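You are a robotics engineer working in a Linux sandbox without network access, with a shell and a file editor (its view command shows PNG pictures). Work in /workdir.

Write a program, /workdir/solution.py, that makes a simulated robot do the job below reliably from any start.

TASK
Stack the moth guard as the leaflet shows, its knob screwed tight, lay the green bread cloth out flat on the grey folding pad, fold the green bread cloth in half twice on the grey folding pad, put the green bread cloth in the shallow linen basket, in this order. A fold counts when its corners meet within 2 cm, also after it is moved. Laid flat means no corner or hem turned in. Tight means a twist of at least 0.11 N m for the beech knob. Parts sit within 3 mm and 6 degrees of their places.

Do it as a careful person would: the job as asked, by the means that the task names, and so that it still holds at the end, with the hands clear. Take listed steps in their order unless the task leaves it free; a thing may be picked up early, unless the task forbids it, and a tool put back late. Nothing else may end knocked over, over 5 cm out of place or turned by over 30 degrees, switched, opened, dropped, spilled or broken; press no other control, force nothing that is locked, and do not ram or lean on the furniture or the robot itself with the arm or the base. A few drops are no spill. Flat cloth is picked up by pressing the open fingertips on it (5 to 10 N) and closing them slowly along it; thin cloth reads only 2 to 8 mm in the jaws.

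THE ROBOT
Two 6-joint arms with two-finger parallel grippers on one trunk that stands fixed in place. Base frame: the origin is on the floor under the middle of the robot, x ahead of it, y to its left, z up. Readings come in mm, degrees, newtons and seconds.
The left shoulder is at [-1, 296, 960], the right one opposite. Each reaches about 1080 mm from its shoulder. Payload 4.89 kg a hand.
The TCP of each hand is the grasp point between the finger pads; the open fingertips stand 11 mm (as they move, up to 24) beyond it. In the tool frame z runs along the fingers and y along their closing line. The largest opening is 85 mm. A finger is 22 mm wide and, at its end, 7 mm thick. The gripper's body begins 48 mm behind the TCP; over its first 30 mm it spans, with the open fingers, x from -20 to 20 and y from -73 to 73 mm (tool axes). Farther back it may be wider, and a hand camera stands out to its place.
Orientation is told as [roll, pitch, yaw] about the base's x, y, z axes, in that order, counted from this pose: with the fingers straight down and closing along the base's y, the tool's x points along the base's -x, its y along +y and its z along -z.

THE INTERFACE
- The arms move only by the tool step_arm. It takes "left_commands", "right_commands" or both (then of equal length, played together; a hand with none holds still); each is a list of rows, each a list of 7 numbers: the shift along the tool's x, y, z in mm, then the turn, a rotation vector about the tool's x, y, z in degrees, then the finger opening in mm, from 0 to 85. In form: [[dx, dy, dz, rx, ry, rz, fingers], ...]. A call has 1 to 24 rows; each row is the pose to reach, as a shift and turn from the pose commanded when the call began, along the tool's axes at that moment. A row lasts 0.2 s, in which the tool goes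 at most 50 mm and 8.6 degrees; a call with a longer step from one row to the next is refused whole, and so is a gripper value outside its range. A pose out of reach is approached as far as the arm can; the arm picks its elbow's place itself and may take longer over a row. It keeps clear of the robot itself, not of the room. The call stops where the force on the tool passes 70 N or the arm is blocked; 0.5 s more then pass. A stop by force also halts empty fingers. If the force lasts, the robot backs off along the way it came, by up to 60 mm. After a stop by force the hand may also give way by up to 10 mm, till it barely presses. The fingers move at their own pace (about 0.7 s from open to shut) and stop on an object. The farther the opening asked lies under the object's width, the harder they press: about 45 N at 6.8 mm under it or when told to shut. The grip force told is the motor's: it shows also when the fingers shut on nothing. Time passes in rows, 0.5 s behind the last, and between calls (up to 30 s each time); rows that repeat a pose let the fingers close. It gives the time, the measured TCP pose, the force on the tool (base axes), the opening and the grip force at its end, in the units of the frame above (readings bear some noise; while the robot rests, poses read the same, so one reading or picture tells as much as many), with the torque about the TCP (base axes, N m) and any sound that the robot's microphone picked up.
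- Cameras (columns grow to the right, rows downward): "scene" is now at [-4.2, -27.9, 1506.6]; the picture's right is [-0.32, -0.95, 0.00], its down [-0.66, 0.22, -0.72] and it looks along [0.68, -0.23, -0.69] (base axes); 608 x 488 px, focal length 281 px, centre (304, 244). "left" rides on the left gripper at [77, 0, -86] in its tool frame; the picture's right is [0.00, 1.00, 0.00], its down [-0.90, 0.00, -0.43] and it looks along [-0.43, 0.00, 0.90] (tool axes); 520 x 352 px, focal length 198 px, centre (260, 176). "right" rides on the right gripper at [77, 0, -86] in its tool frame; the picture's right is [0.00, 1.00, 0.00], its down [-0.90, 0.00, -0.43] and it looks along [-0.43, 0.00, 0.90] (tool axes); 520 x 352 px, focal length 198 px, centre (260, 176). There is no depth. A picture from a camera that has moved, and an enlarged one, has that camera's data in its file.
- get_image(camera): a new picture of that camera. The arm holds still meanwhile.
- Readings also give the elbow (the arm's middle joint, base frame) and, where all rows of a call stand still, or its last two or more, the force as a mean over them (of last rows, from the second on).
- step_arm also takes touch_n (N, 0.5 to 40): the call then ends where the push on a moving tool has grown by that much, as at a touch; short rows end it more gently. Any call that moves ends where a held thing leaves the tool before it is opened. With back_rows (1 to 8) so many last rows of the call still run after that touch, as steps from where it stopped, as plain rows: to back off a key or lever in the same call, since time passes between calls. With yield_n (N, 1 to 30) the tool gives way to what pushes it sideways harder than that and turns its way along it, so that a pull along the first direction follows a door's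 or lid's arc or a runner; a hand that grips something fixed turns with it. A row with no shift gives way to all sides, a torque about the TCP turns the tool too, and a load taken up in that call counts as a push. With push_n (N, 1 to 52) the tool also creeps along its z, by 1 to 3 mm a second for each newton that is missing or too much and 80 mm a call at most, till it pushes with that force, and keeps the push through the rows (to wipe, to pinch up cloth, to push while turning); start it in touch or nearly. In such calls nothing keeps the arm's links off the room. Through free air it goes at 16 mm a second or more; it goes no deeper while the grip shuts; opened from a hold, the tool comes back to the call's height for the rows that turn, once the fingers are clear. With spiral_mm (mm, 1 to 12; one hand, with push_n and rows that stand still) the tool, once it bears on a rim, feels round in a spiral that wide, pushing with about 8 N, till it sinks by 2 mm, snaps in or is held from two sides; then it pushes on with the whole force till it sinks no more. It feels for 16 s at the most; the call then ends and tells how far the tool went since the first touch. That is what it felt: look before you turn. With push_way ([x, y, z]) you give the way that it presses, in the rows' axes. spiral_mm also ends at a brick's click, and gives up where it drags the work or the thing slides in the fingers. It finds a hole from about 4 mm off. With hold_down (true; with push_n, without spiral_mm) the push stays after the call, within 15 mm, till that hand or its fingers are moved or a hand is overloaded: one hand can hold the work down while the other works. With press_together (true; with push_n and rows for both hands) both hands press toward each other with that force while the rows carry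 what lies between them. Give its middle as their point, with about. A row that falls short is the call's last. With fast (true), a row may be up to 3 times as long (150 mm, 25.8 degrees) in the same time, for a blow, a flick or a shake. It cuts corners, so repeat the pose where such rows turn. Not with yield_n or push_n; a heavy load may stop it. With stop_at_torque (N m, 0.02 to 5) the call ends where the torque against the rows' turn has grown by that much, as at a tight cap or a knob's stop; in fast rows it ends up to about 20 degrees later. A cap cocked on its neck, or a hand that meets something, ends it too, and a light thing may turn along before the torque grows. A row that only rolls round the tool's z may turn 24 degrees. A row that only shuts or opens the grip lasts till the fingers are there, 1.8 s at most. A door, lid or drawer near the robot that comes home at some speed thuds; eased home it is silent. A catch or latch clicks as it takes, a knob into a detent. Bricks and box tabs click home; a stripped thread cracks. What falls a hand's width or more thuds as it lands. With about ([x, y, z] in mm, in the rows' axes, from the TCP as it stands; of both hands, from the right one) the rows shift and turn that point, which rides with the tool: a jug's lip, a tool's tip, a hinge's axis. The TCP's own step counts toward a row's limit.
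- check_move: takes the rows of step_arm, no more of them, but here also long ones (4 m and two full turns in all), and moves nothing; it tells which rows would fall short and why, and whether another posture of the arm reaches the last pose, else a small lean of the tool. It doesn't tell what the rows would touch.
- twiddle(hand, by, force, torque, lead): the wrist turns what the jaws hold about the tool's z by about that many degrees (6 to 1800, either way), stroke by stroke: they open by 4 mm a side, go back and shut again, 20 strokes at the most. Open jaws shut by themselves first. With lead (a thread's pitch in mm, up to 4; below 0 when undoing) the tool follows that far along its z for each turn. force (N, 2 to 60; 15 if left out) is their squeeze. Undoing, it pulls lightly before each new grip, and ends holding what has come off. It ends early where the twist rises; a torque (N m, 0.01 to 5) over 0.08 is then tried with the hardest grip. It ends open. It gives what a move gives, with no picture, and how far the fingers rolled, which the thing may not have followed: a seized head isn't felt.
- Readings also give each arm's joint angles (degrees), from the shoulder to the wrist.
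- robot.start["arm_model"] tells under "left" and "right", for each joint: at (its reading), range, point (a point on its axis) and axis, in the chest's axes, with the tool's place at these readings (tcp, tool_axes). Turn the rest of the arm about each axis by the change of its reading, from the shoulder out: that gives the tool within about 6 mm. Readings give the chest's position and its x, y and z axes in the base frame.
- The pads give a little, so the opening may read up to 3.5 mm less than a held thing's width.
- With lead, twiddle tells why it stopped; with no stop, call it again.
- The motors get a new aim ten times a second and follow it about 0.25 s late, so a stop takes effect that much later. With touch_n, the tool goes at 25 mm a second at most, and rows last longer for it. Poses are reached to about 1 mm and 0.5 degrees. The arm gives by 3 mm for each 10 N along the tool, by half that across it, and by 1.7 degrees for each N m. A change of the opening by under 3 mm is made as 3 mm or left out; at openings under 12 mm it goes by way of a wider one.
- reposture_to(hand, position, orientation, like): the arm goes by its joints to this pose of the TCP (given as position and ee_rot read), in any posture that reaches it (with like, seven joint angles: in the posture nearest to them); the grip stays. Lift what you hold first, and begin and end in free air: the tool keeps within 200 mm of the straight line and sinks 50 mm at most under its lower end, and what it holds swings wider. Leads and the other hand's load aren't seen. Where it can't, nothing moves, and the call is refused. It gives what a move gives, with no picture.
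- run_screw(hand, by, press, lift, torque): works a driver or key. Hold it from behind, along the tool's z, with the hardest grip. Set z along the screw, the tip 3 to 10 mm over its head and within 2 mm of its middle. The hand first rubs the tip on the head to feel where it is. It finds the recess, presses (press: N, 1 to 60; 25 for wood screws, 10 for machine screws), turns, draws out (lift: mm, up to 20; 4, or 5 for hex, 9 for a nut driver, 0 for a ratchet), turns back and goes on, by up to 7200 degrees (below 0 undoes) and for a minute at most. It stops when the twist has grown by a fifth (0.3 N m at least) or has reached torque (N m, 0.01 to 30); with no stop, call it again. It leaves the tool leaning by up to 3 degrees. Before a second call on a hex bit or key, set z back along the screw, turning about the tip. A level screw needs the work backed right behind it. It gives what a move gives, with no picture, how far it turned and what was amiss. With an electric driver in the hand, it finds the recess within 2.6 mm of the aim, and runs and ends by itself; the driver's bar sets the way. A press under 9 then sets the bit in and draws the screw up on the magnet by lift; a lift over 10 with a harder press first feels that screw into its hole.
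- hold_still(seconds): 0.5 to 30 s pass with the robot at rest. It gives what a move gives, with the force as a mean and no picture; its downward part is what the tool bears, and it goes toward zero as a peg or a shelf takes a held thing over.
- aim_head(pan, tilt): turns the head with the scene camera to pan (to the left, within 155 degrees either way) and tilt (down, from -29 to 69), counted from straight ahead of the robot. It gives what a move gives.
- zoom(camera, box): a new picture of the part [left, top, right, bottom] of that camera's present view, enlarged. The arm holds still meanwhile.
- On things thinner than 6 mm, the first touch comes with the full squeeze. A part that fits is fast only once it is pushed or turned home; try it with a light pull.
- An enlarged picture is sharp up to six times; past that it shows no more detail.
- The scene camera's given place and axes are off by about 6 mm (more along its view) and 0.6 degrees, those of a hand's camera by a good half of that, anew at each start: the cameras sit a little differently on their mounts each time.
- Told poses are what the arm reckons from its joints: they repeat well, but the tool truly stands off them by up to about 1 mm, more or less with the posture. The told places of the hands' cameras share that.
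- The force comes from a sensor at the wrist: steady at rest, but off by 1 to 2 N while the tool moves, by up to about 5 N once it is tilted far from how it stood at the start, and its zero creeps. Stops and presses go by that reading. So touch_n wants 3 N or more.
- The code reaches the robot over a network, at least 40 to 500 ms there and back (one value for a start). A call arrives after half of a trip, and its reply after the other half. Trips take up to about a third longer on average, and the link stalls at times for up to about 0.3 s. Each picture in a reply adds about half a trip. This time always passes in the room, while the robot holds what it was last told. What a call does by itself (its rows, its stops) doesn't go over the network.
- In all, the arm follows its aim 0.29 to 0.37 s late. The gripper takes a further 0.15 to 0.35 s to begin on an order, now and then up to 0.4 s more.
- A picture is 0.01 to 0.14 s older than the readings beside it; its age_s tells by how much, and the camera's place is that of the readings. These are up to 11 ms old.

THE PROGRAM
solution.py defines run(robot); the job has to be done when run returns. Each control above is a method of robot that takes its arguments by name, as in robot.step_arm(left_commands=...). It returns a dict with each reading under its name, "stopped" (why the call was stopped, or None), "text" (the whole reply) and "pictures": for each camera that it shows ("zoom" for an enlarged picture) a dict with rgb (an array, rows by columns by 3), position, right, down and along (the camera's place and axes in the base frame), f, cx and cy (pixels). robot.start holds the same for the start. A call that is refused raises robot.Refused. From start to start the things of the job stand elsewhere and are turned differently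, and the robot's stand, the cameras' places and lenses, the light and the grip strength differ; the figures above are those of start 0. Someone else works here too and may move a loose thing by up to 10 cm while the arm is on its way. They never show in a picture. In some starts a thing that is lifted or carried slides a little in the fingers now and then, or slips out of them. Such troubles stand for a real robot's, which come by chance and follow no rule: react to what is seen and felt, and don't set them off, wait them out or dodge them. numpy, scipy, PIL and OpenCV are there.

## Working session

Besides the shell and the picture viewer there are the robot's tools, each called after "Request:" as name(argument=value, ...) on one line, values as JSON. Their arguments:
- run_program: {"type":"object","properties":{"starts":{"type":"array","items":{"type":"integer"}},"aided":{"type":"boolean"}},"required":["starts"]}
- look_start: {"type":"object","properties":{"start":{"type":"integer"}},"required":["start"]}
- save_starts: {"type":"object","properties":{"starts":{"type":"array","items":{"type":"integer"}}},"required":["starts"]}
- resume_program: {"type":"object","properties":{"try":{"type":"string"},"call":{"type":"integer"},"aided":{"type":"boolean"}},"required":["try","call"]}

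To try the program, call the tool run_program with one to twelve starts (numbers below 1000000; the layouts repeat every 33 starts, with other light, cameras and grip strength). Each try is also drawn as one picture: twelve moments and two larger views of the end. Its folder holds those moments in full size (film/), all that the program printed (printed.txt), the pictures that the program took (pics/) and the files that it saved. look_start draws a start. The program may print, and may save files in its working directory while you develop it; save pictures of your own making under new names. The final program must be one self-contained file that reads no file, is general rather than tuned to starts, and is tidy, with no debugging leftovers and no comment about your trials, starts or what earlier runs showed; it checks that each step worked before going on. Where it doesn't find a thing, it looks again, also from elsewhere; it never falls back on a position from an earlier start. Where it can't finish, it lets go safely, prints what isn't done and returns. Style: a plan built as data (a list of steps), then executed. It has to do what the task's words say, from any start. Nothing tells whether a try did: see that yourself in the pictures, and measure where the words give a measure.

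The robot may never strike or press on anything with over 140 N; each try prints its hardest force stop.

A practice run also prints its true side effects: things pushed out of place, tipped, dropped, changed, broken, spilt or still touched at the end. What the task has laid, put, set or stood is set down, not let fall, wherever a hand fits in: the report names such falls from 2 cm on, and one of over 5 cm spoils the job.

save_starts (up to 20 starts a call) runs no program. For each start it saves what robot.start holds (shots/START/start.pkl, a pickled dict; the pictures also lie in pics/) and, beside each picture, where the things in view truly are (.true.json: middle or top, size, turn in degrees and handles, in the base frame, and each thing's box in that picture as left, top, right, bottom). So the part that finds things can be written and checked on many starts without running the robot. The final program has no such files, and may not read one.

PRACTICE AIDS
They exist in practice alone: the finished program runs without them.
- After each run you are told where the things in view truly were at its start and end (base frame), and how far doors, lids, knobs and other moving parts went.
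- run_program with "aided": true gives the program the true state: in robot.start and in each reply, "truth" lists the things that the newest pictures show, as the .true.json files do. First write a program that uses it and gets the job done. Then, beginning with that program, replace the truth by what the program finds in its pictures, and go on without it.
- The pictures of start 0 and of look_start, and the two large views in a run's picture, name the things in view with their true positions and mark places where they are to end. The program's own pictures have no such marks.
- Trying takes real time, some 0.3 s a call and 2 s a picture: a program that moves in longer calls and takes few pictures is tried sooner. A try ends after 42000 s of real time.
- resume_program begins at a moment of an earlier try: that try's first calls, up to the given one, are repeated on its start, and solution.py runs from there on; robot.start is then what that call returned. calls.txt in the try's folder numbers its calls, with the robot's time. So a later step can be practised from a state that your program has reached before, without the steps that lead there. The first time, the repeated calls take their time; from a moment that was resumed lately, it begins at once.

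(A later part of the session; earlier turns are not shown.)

Request:
run_program(starts=[727,728,729,732,734,736,740,741,742,744,745,747], aided=true)

```text
start 727: the program ran to its end; ended at 2024 s after 898 calls; force stops 0; side effects: lc cloth is still touched; picture: runs/042_start727/film.png
truly, at the start (base frame, mm): moth guard foot middle [755.0, -52.0, 826.0], turned -96.0 degrees; cedar ring middle [656.0, 106.0, 759.0], turned -96.0 degrees; lavender capsule middle [810.0, 90.0, 763.0], turned -96.0 degrees; cedar ring middle [648.0, 25.0, 759.0], turned -96.0 degrees; lavender capsule middle [830.0, 20.0, 763.0], turned -113.0 degrees; cedar ring middle [731.0, 70.0, 759.0], turned -100.0 degrees; lavender capsule middle [899.0, -4.0, 763.0], turned -137.0 degrees; cedar ring middle [602.0, -71.0, 758.0], turned -119.0 degrees; beech knob middle [830.0, -76.0, 765.0], turned -18.0 degrees; green bread cloth middle [743.0, -308.0, 766.0], its own corners [[853.0, -276.0, 748.0], [780.0, -382.0, 745.0], [641.0, -352.0, 754.0], [775.0, -201.0, 751.0]], 26% lying open; basket top [799.0, -687.0, 749.0], turned -90.0 degrees; shallow linen basket middle [799.0, -687.0, 767.0], turned -90.0 degrees
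truly, at the end (base frame, mm): moth guard foot middle [755.0, -52.0, 826.0], turned -96.0 degrees; cedar ring middle [755.0, -52.0, 882.0], turned -117.0 degrees; lavender capsule middle [755.0, -53.0, 793.0], turned -81.0 degrees; cedar ring middle [756.0, -52.0, 846.0], turned -102.0 degrees; lavender capsule middle [755.0, -53.0, 829.0], turned -119.0 degrees; cedar ring middle [755.0, -53.0, 775.0], turned -135.0 degrees; lavender capsule middle [755.0, -52.0, 864.0], turned -131.0 degrees; cedar ring middle [755.0, -53.0, 811.0], turned -112.0 degrees; beech knob middle [755.0, -52.0, 901.0], turned 47.0 degrees; green bread cloth middle [730.0, -259.0, 822.0], its own corners [[598.0, -346.0, 751.0], [762.0, -344.0, 967.0], [766.0, -348.0, 964.0], [596.0, -338.0, 745.0]], 28% lying open; grey folding pad top [789.0, -334.0, 744.0], turned -92.0 degrees; basket top [798.0, -687.0, 749.0], turned -90.0 degrees; moth guard board middle [762.0, 14.0, 748.0], turned -96.0 degrees; moth guard leaflet middle [1102.0, -219.0, 876.0], turned -93.0 degrees; shallow linen basket middle [798.0, -687.0, 767.0], turned -90.0 degrees

start 728: the program ran to its end; ended at 2010 s after 836 calls; force stops 0; side effects: lc cloth is still touched; picture: runs/042_start728/film.png
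truly, at the start (base frame, mm): moth guard foot middle [757.0, -122.0, 828.0], turned -97.0 degrees; cedar ring middle [661.0, 95.0, 756.0], turned -42.0 degrees; lavender capsule middle [757.0, -31.0, 763.0], turned 110.0 degrees; cedar ring middle [687.0, -37.0, 759.0], turned 77.0 degrees; lavender capsule middle [888.0, 20.0, 763.0], turned -97.0 degrees; cedar ring middle [740.0, 38.0, 759.0], turned -97.0 degrees; lavender capsule middle [879.0, -60.0, 763.0], turned -97.0 degrees; cedar ring middle [640.0, -157.0, 759.0], turned 170.0 degrees; beech knob middle [865.0, -139.0, 765.0], turned -97.0 degrees; green bread cloth middle [723.0, -377.0, 768.0], its own corners [[824.0, -370.0, 745.0], [741.0, -442.0, 744.0], [617.0, -385.0, 744.0], [751.0, -319.0, 774.0]], 22% lying open; basket top [654.0, -794.0, 748.0], turned -97.0 degrees
truly, at the end (base frame, mm): moth guard foot middle [757.0, -121.0, 828.0], turned -96.0 degrees; cedar ring middle [757.0, -122.0, 849.0], turned -178.0 degrees; lavender capsule middle [757.0, -121.0, 794.0], turned 115.0 degrees; cedar ring middle [758.0, -121.0, 775.0], turned 67.0 degrees; lavender capsule middle [757.0, -122.0, 867.0], turned -106.0 degrees; cedar ring middle [756.0, -122.0, 885.0], turned -86.0 degrees; lavender capsule middle [757.0, -121.0, 830.0], turned -96.0 degrees; cedar ring middle [758.0, -121.0, 812.0], turned 60.0 degrees; beech knob middle [757.0, -121.0, 905.0], turned -32.0 degrees; green bread cloth middle [671.0, -386.0, 747.0], its own corners [[756.0, -298.0, 757.0], [758.0, -300.0, 744.0], [764.0, -305.0, 749.0], [744.0, -326.0, 747.0]], 26% lying open; grey folding pad top [770.0, -399.0, 743.0], turned -97.0 degrees; moth guard board middle [766.0, -51.0, 748.0], turned -97.0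 degrees; shallow linen basket middle [654.0, -794.0, 765.0], turned -97.0 degrees; moth guard leaflet middle [1096.0, -305.0, 876.0], turned -103.0 degrees

start 729: the program ran to its end; ended at 1062 s after 434 calls; force stops 0; side effects: none; picture: runs/042_start729/film.png
truly, at the start (base frame, mm): moth guard foot middle [765.0, 62.0, 817.0], turned -87.0 degrees; cedar ring middle [629.0, 246.0, 752.0], turned -79.0 degrees; lavender capsule middle [803.0, 198.0, 758.0], turned 12.0 degrees; cedar ring middle [608.0, 138.0, 751.0], turned 63.0 degrees; lavender capsule middle [868.0, 216.0, 758.0], turned -87.0 degrees; cedar ring middle [718.0, 197.0, 754.0], turned -120.0 degrees; lavender capsule middle [889.0, 118.0, 758.0], turned -2.0 degrees; cedar ring middle [618.0, 2.0, 752.0], turned -161.0 degrees; beech knob middle [675.0, 118.0, 759.0], turned -96.0 degrees; green bread cloth middle [842.0, -200.0, 766.0], its own corners [[937.0, -162.0, 744.0], [870.0, -266.0, 740.0], [742.0, -251.0, 740.0], [854.0, -169.0, 771.0]], 20% lying open; grey folding pad top [824.0, -213.0, 739.0], turned -87.0 degrees; basket top [784.0, -616.0, 744.0], turned -72.0 degrees; moth guard board middle [761.0, 129.0, 743.0], turned -87.0 degrees; shallow linen basket middle [784.0, -616.0, 763.0], turned -72.0 degrees
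truly, at the end (base frame, mm): moth guard foot middle [763.0, 64.0, 817.0], turned -87.0 degrees; cedar ring middle [762.0, 64.0, 870.0], turned -87.0 degrees; lavender capsule middle [762.0, 65.0, 786.0], turned 8.0 degrees; cedar ring middle [762.0, 64.0, 803.0], turned 66.0 degrees; lavender capsule middle [762.0, 65.0, 820.0], turned -111.0 degrees; cedar ring middle [762.0, 64.0, 769.0], turned -125.0 degrees; lavender capsule middle [762.0, 64.0, 854.0], turned -12.0 degrees; cedar ring middle [762.0, 64.0, 837.0], turned -140.0 degrees; beech knob middle [763.0, 64.0, 889.0], turned 100.0 degrees; green bread cloth middle [774.0, -619.0, 748.0], its own corners [[836.0, -511.0, 749.0], [832.0, -514.0, 751.0], [828.0, -508.0, 745.0], [835.0, -510.0, 748.0]], 27% lying open; grey folding pad top [824.0, -213.0, 739.0], turned -87.0 degrees; basket top [784.0, -616.0, 744.0], turned -72.0 degrees

start 732: the program ran to its end; ended at 974 s after 432 calls; force stops 0; side effects: none; picture: runs/042_start732/film.png
truly, at the start (base frame, mm): moth guard foot middle [776.0, -25.0, 818.0], turned -87.0 degrees; cedar ring middle [632.0, 108.0, 747.0], turned -143.0 degrees; lavender capsule middle [796.0, 96.0, 751.0], turned -173.0 degrees; cedar ring middle [691.0, 34.0, 747.0], turned -90.0 degrees; lavender capsule middle [878.0, 129.0, 751.0], turned -87.0 degrees; cedar ring middle [732.0, 120.0, 747.0], turned -87.0 degrees; lavender capsule middle [877.0, 63.0, 751.0], turned -166.0 degrees; cedar ring middle [658.0, -44.0, 747.0], turned -160.0 degrees; beech knob middle [850.0, -23.0, 753.0], turned 116.0 degrees; green bread cloth middle [855.0, -280.0, 752.0], its own corners [[965.0, -238.0, 732.0], [885.0, -355.0, 732.0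], [743.0, -247.0, 732.0], [913.0, -195.0, 732.0]], 24% lying open; grey folding pad top [838.0, -298.0, 731.0], turned -87.0 degrees; basket top [807.0, -716.0, 736.0], turned -97.0 degrees; moth guard board middle [772.0, 42.0, 735.0], turned -87.0 degrees
truly, at the end (base frame, mm): moth guard foot middle [775.0, -23.0, 818.0], turned -87.0 degrees; cedar ring middle [775.0, -23.0, 801.0], turned -135.0 degrees; lavender capsule middle [775.0, -23.0, 782.0], turned 162.0 degrees; cedar ring middle [775.0, -23.0, 764.0], turned -90.0 degrees; lavender capsule middle [774.0, -24.0, 858.0], turned -112.0 degrees; cedar ring middle [774.0, -23.0, 877.0], turned -146.0 degrees; lavender capsule middle [774.0, -23.0, 820.0], turned 179.0 degrees; cedar ring middle [774.0, -23.0, 839.0], turned -134.0 degrees; beech knob middle [775.0, -23.0, 897.0], turned -179.0 degrees; green bread cloth middle [794.0, -715.0, 740.0], its own corners [[887.0, -635.0, 737.0], [892.0, -640.0, 737.0], [894.0, -642.0, 739.0], [890.0, -642.0, 741.0]], 27% lying open; grey folding pad top [838.0, -298.0, 731.0], turned -87.0 degrees; basket top [807.0, -716.0, 736.0], turned -97.0 degrees

start 734: the program ran to its end; ended at 1212 s after 505 calls; force stops 0; side effects: none; picture: runs/042_start734/film.png
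truly, at the start (base frame, mm): moth guard foot middle [757.0, 58.0, 823.0], turned -77.0 degrees; cedar ring middle [703.0, 229.0, 751.0], turned 88.0 degrees; lavender capsule middle [830.0, 219.0, 756.0], turned -89.0 degrees; cedar ring middle [730.0, 155.0, 751.0], turned 92.0 degrees; lavender capsule middle [905.0, 220.0, 756.0], turned -89.0 degrees; cedar ring middle [821.0, 153.0, 751.0], turned -23.0 degrees; lavender capsule middle [933.0, 119.0, 756.0], turned 164.0 degrees; cedar ring middle [630.0, 114.0, 749.0], turned -39.0 degrees; beech knob middle [875.0, 59.0, 757.0], turned -143.0 degrees; green bread cloth middle [778.0, -190.0, 763.0], its own corners [[895.0, -172.0, 745.0], [808.0, -272.0, 736.0], [695.0, -242.0, 747.0], [803.0, -121.0, 786.0]], 21% lying open; basket top [794.0, -571.0, 740.0], turned -87.0 degrees; shallow linen basket middle [794.0, -571.0, 758.0], turned -87.0 degrees; moth guard board middle [791.0, 134.0, 740.0], turned -89.0 degrees
truly, at the end (base frame, mm): moth guard foot middle [758.0, 57.0, 823.0], turned -77.0 degrees; cedar ring middle [758.0, 57.0, 845.0], turned 68.0 degrees; lavender capsule middle [757.0, 58.0, 788.0], turned -79.0 degrees; cedar ring middle [758.0, 58.0, 884.0], turned 77.0 degrees; lavender capsule middle [758.0, 57.0, 826.0], turned -114.0 degrees; cedar ring middle [758.0, 57.0, 768.0], turned -31.0 degrees; lavender capsule middle [759.0, 58.0, 864.0], turned -176.0 degrees; cedar ring middle [758.0, 58.0, 807.0], turned -60.0 degrees; beech knob middle [758.0, 57.0, 904.0], turned -79.0 degrees; green bread cloth middle [772.0, -571.0, 744.0], its own corners [[851.0, -476.0, 741.0], [853.0, -482.0, 752.0], [858.0, -483.0, 743.0], [857.0, -481.0, 741.0]], 27% lying open; grey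 folding pad top [839.0, -209.0, 736.0], turned -89.0 degrees; basket top [794.0, -571.0, 741.0], turned -87.0 degrees

start 736: the program ran to its end; ended at 1286 s after 535 calls; force stops 0; side effects: none; picture: runs/042_start736/film.png
truly, at the start (base frame, mm): moth guard foot middle [835.0, -35.0, 823.0], turned -12.0 degrees; cedar ring middle [606.0, 150.0, 748.0], turned 148.0 degrees; lavender capsule middle [818.0, 74.0, 755.0], turned -89.0 degrees; cedar ring middle [619.0, 32.0, 750.0], turned -16.0 degrees; lavender capsule middle [887.0, 125.0, 755.0], turned -86.0 degrees; cedar ring middle [733.0, 89.0, 751.0], turned 115.0 degrees; lavender capsule middle [892.0, 45.0, 755.0], turned -86.0 degrees; cedar ring middle [708.0, -24.0, 751.0], turned 178.0 degrees; beech knob middle [923.0, -32.0, 757.0], turned 112.0 degrees; green bread cloth middle [761.0, -305.0, 757.0], its own corners [[876.0, -267.0, 763.0], [817.0, -376.0, 736.0], [681.0, -373.0, 736.0], [774.0, -156.0, 737.0]], 28% lying open; grey folding pad top [844.0, -309.0, 735.0], turned -86.0 degrees; basket top [832.0, -686.0, 740.0], turned -94.0 degrees; moth guard board middle [775.0, 32.0, 739.0], turned -86.0 degrees
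truly, at the end (base frame, mm): moth guard foot middle [835.0, -37.0, 823.0], turned -12.0 degrees; cedar ring middle [834.0, -36.0, 807.0], turned 127.0 degrees; lavender capsule middle [834.0, -36.0, 787.0], turned -70.0 degrees; cedar ring middle [835.0, -37.0, 845.0], turned -1.0 degrees; lavender capsule middle [835.0, -37.0, 864.0], turned -83.0 degrees; cedar ring middle [834.0, -38.0, 768.0], turned 108.0 degrees; lavender capsule middle [834.0, -37.0, 826.0], turned -91.0 degrees; cedar ring middle [835.0, -37.0, 884.0], turned 178.0 degrees; beech knob middle [835.0, -37.0, 905.0], turned -1.0 degrees; green bread cloth middle [812.0, -682.0, 745.0], its own corners [[898.0, -636.0, 741.0], [893.0, -593.0, 743.0], [910.0, -604.0, 742.0], [909.0, -602.0, 741.0]], 26% lying open; grey folding pad top [844.0, -309.0, 735.0], turned -86.0 degrees; basket top [832.0, -686.0, 740.0], turned -94.0 degrees

start 740: the program ran to its end; ended at 1129 s after 544 calls; force stops 0; side effects: none; picture: runs/042_start740/film.png
truly, at the start (base frame, mm): moth guard foot middle [780.0, -43.0, 808.0], turned -91.0 degrees; cedar ring middle [654.0, 133.0, 745.0], turned -41.0 degrees; lavender capsule middle [819.0, 41.0, 749.0], turned -126.0 degrees; cedar ring middle [690.0, 36.0, 745.0], turned 29.0 degrees; lavender capsule middle [929.0, 106.0, 749.0], turned -27.0 degrees; cedar ring middle [744.0, 105.0, 745.0], turned -91.0 degrees; lavender capsule middle [919.0, 19.0, 749.0], turned -180.0 degrees; cedar ring middle [662.0, -56.0, 745.0], turned -91.0 degrees; beech knob middle [906.0, -78.0, 750.0], turned 163.0 degrees; green bread cloth middle [763.0, -304.0, 753.0], its own corners [[858.0, -287.0, 736.0], [801.0, -375.0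, 731.0], [659.0, -351.0, 742.0], [796.0, -165.0, 733.0]], 24% lying open; basket top [769.0, -697.0, 735.0], turned -67.0 degrees; shallow linen basket middle [769.0, -697.0, 752.0], turned -67.0 degrees; moth guard board middle [780.0, 24.0, 734.0], turned -91.0 degrees
truly, at the end (base frame, mm): moth guard foot middle [779.0, -44.0, 808.0], turned -91.0 degrees; cedar ring middle [780.0, -44.0, 794.0], turned -68.0 degrees; lavender capsule middle [780.0, -44.0, 777.0], turned -132.0 degrees; cedar ring middle [780.0, -43.0, 760.0], turned 29.0 degrees; lavender capsule middle [779.0, -45.0, 845.0], turned -56.0 degrees; cedar ring middle [779.0, -44.0, 861.0], turned -97.0 degrees; lavender capsule middle [780.0, -44.0, 811.0], turned -171.0 degrees; cedar ring middle [780.0, -45.0, 828.0], turned -87.0 degrees; beech knob middle [779.0, -44.0, 880.0], turned 162.0 degrees; green bread cloth middle [753.0, -698.0, 739.0], its own corners [[800.0, -583.0, 737.0], [802.0, -585.0, 736.0], [790.0, -581.0, 736.0], [797.0, -584.0, 745.0]], 27% lying open; grey folding pad top [821.0, -322.0, 730.0], turned -91.0 degrees; basket top [769.0, -697.0, 735.0], turned -67.0 degrees

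start 741: the program ran to its end; ended at 1950 s after 868 calls; force stops 0; side effects: none; picture: runs/042_start741/film.png
truly, at the start (base frame, mm): moth guard foot middle [753.0, -7.0, 827.0], turned 118.0 degrees; cedar ring middle [650.0, 166.0, 759.0], turned 25.0 degrees; lavender capsule middle [852.0, 130.0, 766.0], turned -116.0 degrees; cedar ring middle [665.0, 33.0, 762.0], turned -95.0 degrees; lavender capsule middle [915.0, 133.0, 766.0], turned -88.0 degrees; cedar ring middle [778.0, 93.0, 762.0], turned -92.0 degrees; lavender capsule middle [885.0, 41.0, 766.0], turned 56.0 degrees; cedar ring middle [656.0, -52.0, 760.0], turned 8.0 degrees; beech knob middle [915.0, -26.0, 767.0], turned -88.0 degrees; green bread cloth middle [851.0, -298.0, 773.0], its own corners [[942.0, -257.0, 758.0], [866.0, -357.0, 747.0], [742.0, -346.0, 759.0], [899.0, -249.0, 773.0]], 21% lying open; basket top [789.0, -651.0, 751.0], turned -88.0 degrees; shallow linen basket middle [789.0, -651.0, 767.0], turned -88.0 degrees; moth guard board middle [805.0, 45.0, 751.0], turned -88.0 degrees
truly, at the end (base frame, mm): moth guard foot middle [753.0, -7.0, 827.0], turned 118.0 degrees; cedar ring middle [650.0, 167.0, 759.0], turned 25.0 degrees; lavender capsule middle [752.0, -7.0, 795.0], turned -121.0 degrees; cedar ring middle [665.0, 33.0, 762.0], turned -95.0 degrees; lavender capsule middle [915.0, 133.0, 766.0], turned -88.0 degrees; cedar ring middle [752.0, -7.0, 777.0], turned -91.0 degrees; lavender capsule middle [885.0, 41.0, 766.0], turned 56.0 degrees; cedar ring middle [656.0, -52.0, 760.0], turned 8.0 degrees; beech knob middle [915.0, -26.0, 767.0], turned -88.0 degrees; green bread cloth middle [757.0, -237.0, 751.0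], its own corners [[673.0, -328.0, 754.0], [687.0, -309.0, 750.0], [677.0, -325.0, 765.0], [675.0, -324.0, 750.0]], 27% lying open; grey folding pad top [861.0, -299.0, 746.0], turned -88.0 degrees; basket top [789.0, -651.0, 751.0], turned -88.0 degrees; moth guard leaflet middle [1149.0, -368.0, 879.0], turned -78.0 degrees

start 742: the program ran to its end; ended at 924 s after 418 calls; force stops 0; side effects: none; picture: runs/042_start742/film.png
truly, at the start (base frame, mm): moth guard foot middle [794.0, 45.0, 827.0], turned -88.0 degrees; cedar ring middle [676.0, 192.0, 762.0], turned -88.0 degrees; lavender capsule middle [922.0, 194.0, 766.0], turned 41.0 degrees; cedar ring middle [697.0, 91.0, 762.0], turned -39.0 degrees; lavender capsule middle [767.0, 193.0, 766.0], turned 98.0 degrees; cedar ring middle [787.0, 124.0, 762.0], turned 116.0 degrees; lavender capsule middle [932.0, 79.0, 766.0], turned -60.0 degrees; cedar ring middle [634.0, -5.0, 758.0], turned 70.0 degrees; beech knob middle [719.0, 2.0, 767.0], turned 113.0 degrees; green bread cloth middle [811.0, -217.0, 776.0], its own corners [[898.0, -199.0, 758.0], [824.0, -286.0, 747.0], [724.0, -253.0, 751.0], [854.0, -150.0, 790.0]], 18% lying open; basket top [819.0, -630.0, 751.0], turned -72.0 degrees; moth guard board middle [792.0, 113.0, 751.0], turned -88.0 degrees
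truly, at the end (base frame, mm): moth guard foot middle [794.0, 45.0, 827.0], turned -89.0 degrees; cedar ring middle [793.0, 45.0, 846.0], turned -99.0 degrees; lavender capsule middle [794.0, 45.0, 829.0], turned 55.0 degrees; cedar ring middle [794.0, 45.0, 881.0], turned -54.0 degrees; lavender capsule middle [795.0, 45.0, 795.0], turned 118.0 degrees; cedar ring middle [794.0, 44.0, 777.0], turned 106.0 degrees; lavender capsule middle [794.0, 45.0, 864.0], turned -52.0 degrees; cedar ring middle [795.0, 45.0, 812.0], turned 69.0 degrees; beech knob middle [794.0, 45.0, 900.0], turned 170.0 degrees; green bread cloth middle [808.0, -636.0, 755.0], its own corners [[861.0, -525.0, 763.0], [872.0, -532.0, 757.0], [867.0, -530.0, 756.0], [865.0, -529.0, 753.0]], 27% lying open; grey folding pad top [847.0, -230.0, 746.0], turned -88.0 degrees; basket top [819.0, -630.0, 751.0], turned -72.0 degrees

start 744: the program ran to its end; ended at 1055 s after 474 calls; force stops 0; side effects: none; picture: runs/042_start744/film.png
truly, at the start (base frame, mm): moth guard foot middle [754.0, -88.0, 826.0], turned -94.0 degrees; cedar ring middle [611.0, 102.0, 758.0], turned 114.0 degrees; lavender capsule middle [723.0, -2.0, 765.0], turned 99.0 degrees; cedar ring middle [607.0, -38.0, 759.0], turned 158.0 degrees; lavender capsule middle [897.0, -3.0, 765.0], turned -41.0 degrees; cedar ring middle [806.0, -14.0, 761.0], turned -26.0 degrees; lavender capsule middle [790.0, 64.0, 765.0], turned 83.0 degrees; cedar ring middle [594.0, -117.0, 758.0], turned -95.0 degrees; beech knob middle [878.0, -123.0, 766.0], turned 127.0 degrees; green bread cloth middle [791.0, -355.0, 772.0], its own corners [[891.0, -352.0, 754.0], [807.0, -436.0, 746.0], [703.0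, -349.0, 758.0], [829.0, -300.0, 776.0]], 19% lying open; grey folding pad top [779.0, -370.0, 746.0], turned -94.0 degrees; basket top [708.0, -775.0, 751.0], turned -100.0 degrees; shallow linen basket middle [708.0, -775.0, 768.0], turned -100.0 degrees
truly, at the end (base frame, mm): moth guard foot middle [752.0, -86.0, 826.0], turned -93.0 degrees; cedar ring middle [752.0, -85.0, 881.0], turned 57.0 degrees; lavender capsule middle [752.0, -86.0, 794.0], turned 96.0 degrees; cedar ring middle [752.0, -86.0, 846.0], turned 175.0 degrees; lavender capsule middle [752.0, -85.0, 863.0], turned -30.0 degrees; cedar ring middle [752.0, -86.0, 776.0], turned -43.0 degrees; lavender capsule middle [752.0, -85.0, 829.0], turned 65.0 degrees; cedar ring middle [751.0, -86.0, 811.0], turned -122.0 degrees; beech knob middle [752.0, -86.0, 899.0], turned -160.0 degrees; green bread cloth middle [690.0, -776.0, 756.0], its own corners [[785.0, -743.0, 751.0], [780.0, -743.0, 751.0], [790.0, -705.0, 753.0], [791.0, -706.0, 751.0]], 26% lying open; grey folding pad top [779.0, -370.0, 746.0], turned -94.0 degrees; basket top [708.0, -775.0, 751.0], turned -100.0 degrees

start 745: the program ran to its end; ended at 1051 s after 507 calls; force stops 0; side effects: none; picture: runs/042_start745/film.png
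truly, at the start (base frame, mm): moth guard foot middle [802.0, -36.0, 821.0], turned -96.0 degrees; cedar ring middle [702.0, 130.0, 751.0], turned -96.0 degrees; lavender capsule middle [909.0, 30.0, 755.0], turned 97.0 degrees; cedar ring middle [693.0, 46.0, 751.0], turned -96.0 degrees; lavender capsule middle [936.0, 104.0, 755.0], turned -96.0 degrees; cedar ring middle [782.0, 121.0, 751.0], turned -96.0 degrees; lavender capsule middle [802.0, 35.0, 755.0], turned 165.0 degrees; cedar ring middle [677.0, -55.0, 751.0], turned -76.0 degrees; beech knob middle [889.0, -82.0, 757.0], turned -9.0 degrees; green bread cloth middle [768.0, -298.0, 761.0], its own corners [[892.0, -282.0, 736.0], [799.0, -374.0, 736.0], [665.0, -330.0, 736.0], [745.0, -204.0, 785.0]], 22% lying open; basket top [705.0, -680.0, 740.0], turned -95.0 degrees; shallow linen basket middle [705.0, -680.0, 757.0], turned -95.0 degrees; moth guard board middle [810.0, 33.0, 739.0], turned -96.0 degrees
truly, at the end (base frame, mm): moth guard foot middle [802.0, -36.0, 821.0], turned -97.0 degrees; cedar ring middle [803.0, -36.0, 879.0], turned -101.0 degrees; lavender capsule middle [803.0, -36.0, 823.0], turned 90.0 degrees; cedar ring middle [803.0, -36.0, 842.0], turned -102.0 degrees; lavender capsule middle [803.0, -36.0, 861.0], turned -107.0 degrees; cedar ring middle [803.0, -36.0, 767.0], turned -107.0 degrees; lavender capsule middle [802.0, -37.0, 786.0], turned -176.0 degrees; cedar ring middle [803.0, -36.0, 805.0], turned -56.0 degrees; beech knob middle [802.0, -36.0, 899.0], turned 90.0 degrees; green bread cloth middle [680.0, -679.0, 744.0], its own corners [[779.0, -605.0, 742.0], [779.0, -609.0, 743.0], [772.0, -601.0, 749.0], [774.0, -604.0, 741.0]], 27% lying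 open; grey folding pad top [815.0, -315.0, 735.0], turned -96.0 degrees; basket top [705.0, -680.0, 740.0], turned -95.0 degrees

start 747: the program ran to its end; ended at 1116 s after 514 calls; force stops 0; side effects: none; picture: runs/042_start747/film.png
truly, at the start (base frame, mm): moth guard foot middle [841.0, 27.0, 821.0], turned -167.0 degrees; cedar ring middle [670.0, 167.0, 755.0], turned -84.0 degrees; lavender capsule middle [792.0, 109.0, 759.0], turned 83.0 degrees; cedar ring middle [707.0, 72.0, 755.0], turned -41.0 degrees; lavender capsule middle [901.0, 187.0, 759.0], turned -30.0 degrees; cedar ring middle [818.0, 187.0, 755.0], turned -132.0 degrees; lavender capsule middle [900.0, 114.0, 759.0], turned -84.0 degrees; cedar ring middle [738.0, -3.0, 755.0], turned 0.0 degrees; beech knob middle [602.0, 38.0, 752.0], turned -167.0 degrees; green bread cloth middle [866.0, -220.0, 767.0], its own corners [[970.0, -179.0, 762.0], [911.0, -295.0, 740.0], [807.0, -287.0, 749.0], [863.0, -109.0, 779.0]], 20% lying open; grey folding pad top [842.0, -243.0, 740.0], turned -86.0 degrees; basket top [812.0, -631.0, 745.0], turned -97.0 degrees; moth guard board middle [790.0, 97.0, 744.0], turned -84.0 degrees
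truly, at the end (base frame, mm): moth guard foot middle [841.0, 27.0, 821.0], turned -167.0 degrees; cedar ring middle [841.0, 27.0, 806.0], turned -88.0 degrees; lavender capsule middle [841.0, 28.0, 788.0], turned 54.0 degrees; cedar ring middle [841.0, 27.0, 840.0], turned -31.0 degrees; lavender capsule middle [841.0, 27.0, 823.0], turned -39.0 degrees; cedar ring middle [841.0, 27.0, 875.0], turned -132.0 degrees; lavender capsule middle [841.0, 27.0, 858.0], turned -93.0 degrees; cedar ring middle [841.0, 28.0, 771.0], turned -1.0 degrees; beech knob middle [841.0, 27.0, 894.0], turned 30.0 degrees; green bread cloth middle [790.0, -624.0, 748.0], its own corners [[883.0, -544.0, 750.0], [891.0, -557.0, 751.0], [889.0, -550.0, 747.0], [884.0, -549.0, 745.0]], 27% lying open; grey folding pad top [842.0, -243.0, 740.0], turned -86.0 degrees; basket top [812.0, -631.0, 745.0], turned -97.0 degrees
```

```bash
cd /workdir && wc src/*.py && ls runs | tail -15
```

```text
   338   1893  15260 src/a_base.py
   158   1014   8506 src/b_room.py
   227   1531  12230 src/c_see.py
   189   1304  10881 src/d_outline.py
    61    242   3333 src/dev.py
   418   2973  23995 src/e_guard.py
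   451   3039  24690 src/f_cloth.py
   129    924   7029 src/g_fold.py
    53    225   2073 src/h_plan.py
  2024  13145 107997 total
041_start717
041_start718
041_start723
042_start727
042_start728
042_start729
042_start732
042_start734
042_start736
042_start740
042_start741
042_start742
042_start744
042_start745
042_start747
```

```bash
cd /workdir && for s in 736 744 741 727 728; do echo == $s; grep -E "##|CRASH|LEFT|TIME" runs/042_start$s/log.txt | cut -c1-170; done
```

```text
== 736
[ 332|105|225s] ## Could not stack part 4, a lavender capsule: stopped in row 4 (left hand): the held thing left the tool; the commanded pose is now the measur
[1238|232|550s] ## Could not screw the knob tight: a hand did not reach its place.
[1395|255|615s] ## Could not screw the knob tight: a hand did not reach its place.
[1538|278|682s] ## Could not screw the knob tight: a hand did not reach its place.
[1565|282|694s] LEFT ['screw the kn']
[3614|535|1286s] LEFT []
== 744
[1116|239|526s] LEFT []
[1504|286|627s] ## Could not lay the cloth out flat: the cloth has slipped from the jaws.
[3207|474|1055s] LEFT []
== 741
[ 160|59|106s] ## Could not stand the knob clear of the growing stack: a hand did not reach its place.
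[ 172|64|121s] ## Could not stand the knob clear of the growing stack: a hand did not reach its place.
[ 185|69|137s] ## Could not stand the knob clear of the growing stack: a hand did not reach its place.
[ 190|71|144s] LEFT ['stand the kn']
[ 541|115|244s] ## Could not lay the cloth out flat: the lowest corner of the cloth eludes the jaws.
[1028|162|345s] ## Could not lay the cloth out flat: the cloth has slipped from the jaws.
[2560|355|760s] ## Could not put the cloth in the basket: the corners of the cloth do not meet.
[2568|360|770s] ## Could not fold the cloth in half again: the corners of the cloth do not meet.
[2576|365|778s] ## Could not fold the cloth in half: the cloth does not lie flat.
[6002|868|1950s] TIME
== 727
[1171|223|498s] LEFT []
[2907|433|956s] ## Could not put the cloth in the basket: the corners of the cloth do not meet.
[2915|438|964s] ## Could not fold the cloth in half again: the corners of the cloth do not meet.
[2922|443|972s] ## Could not fold the cloth in half: the cloth does not lie flat.
[3460|501|1112s] ## Could not lay the cloth out flat: the cloth has slipped from the jaws.
[3861|553|1223s] ## Could not lay the cloth out flat: the lowest corner of the cloth eludes the jaws.
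[6002|898|2024s] TIME
== 728
[1218|225|548s] LEFT []
[5486|714|1736s] ## Could not fold the cloth in half: the cloth does not lie flat.
[6005|836|2010s] TIME
```

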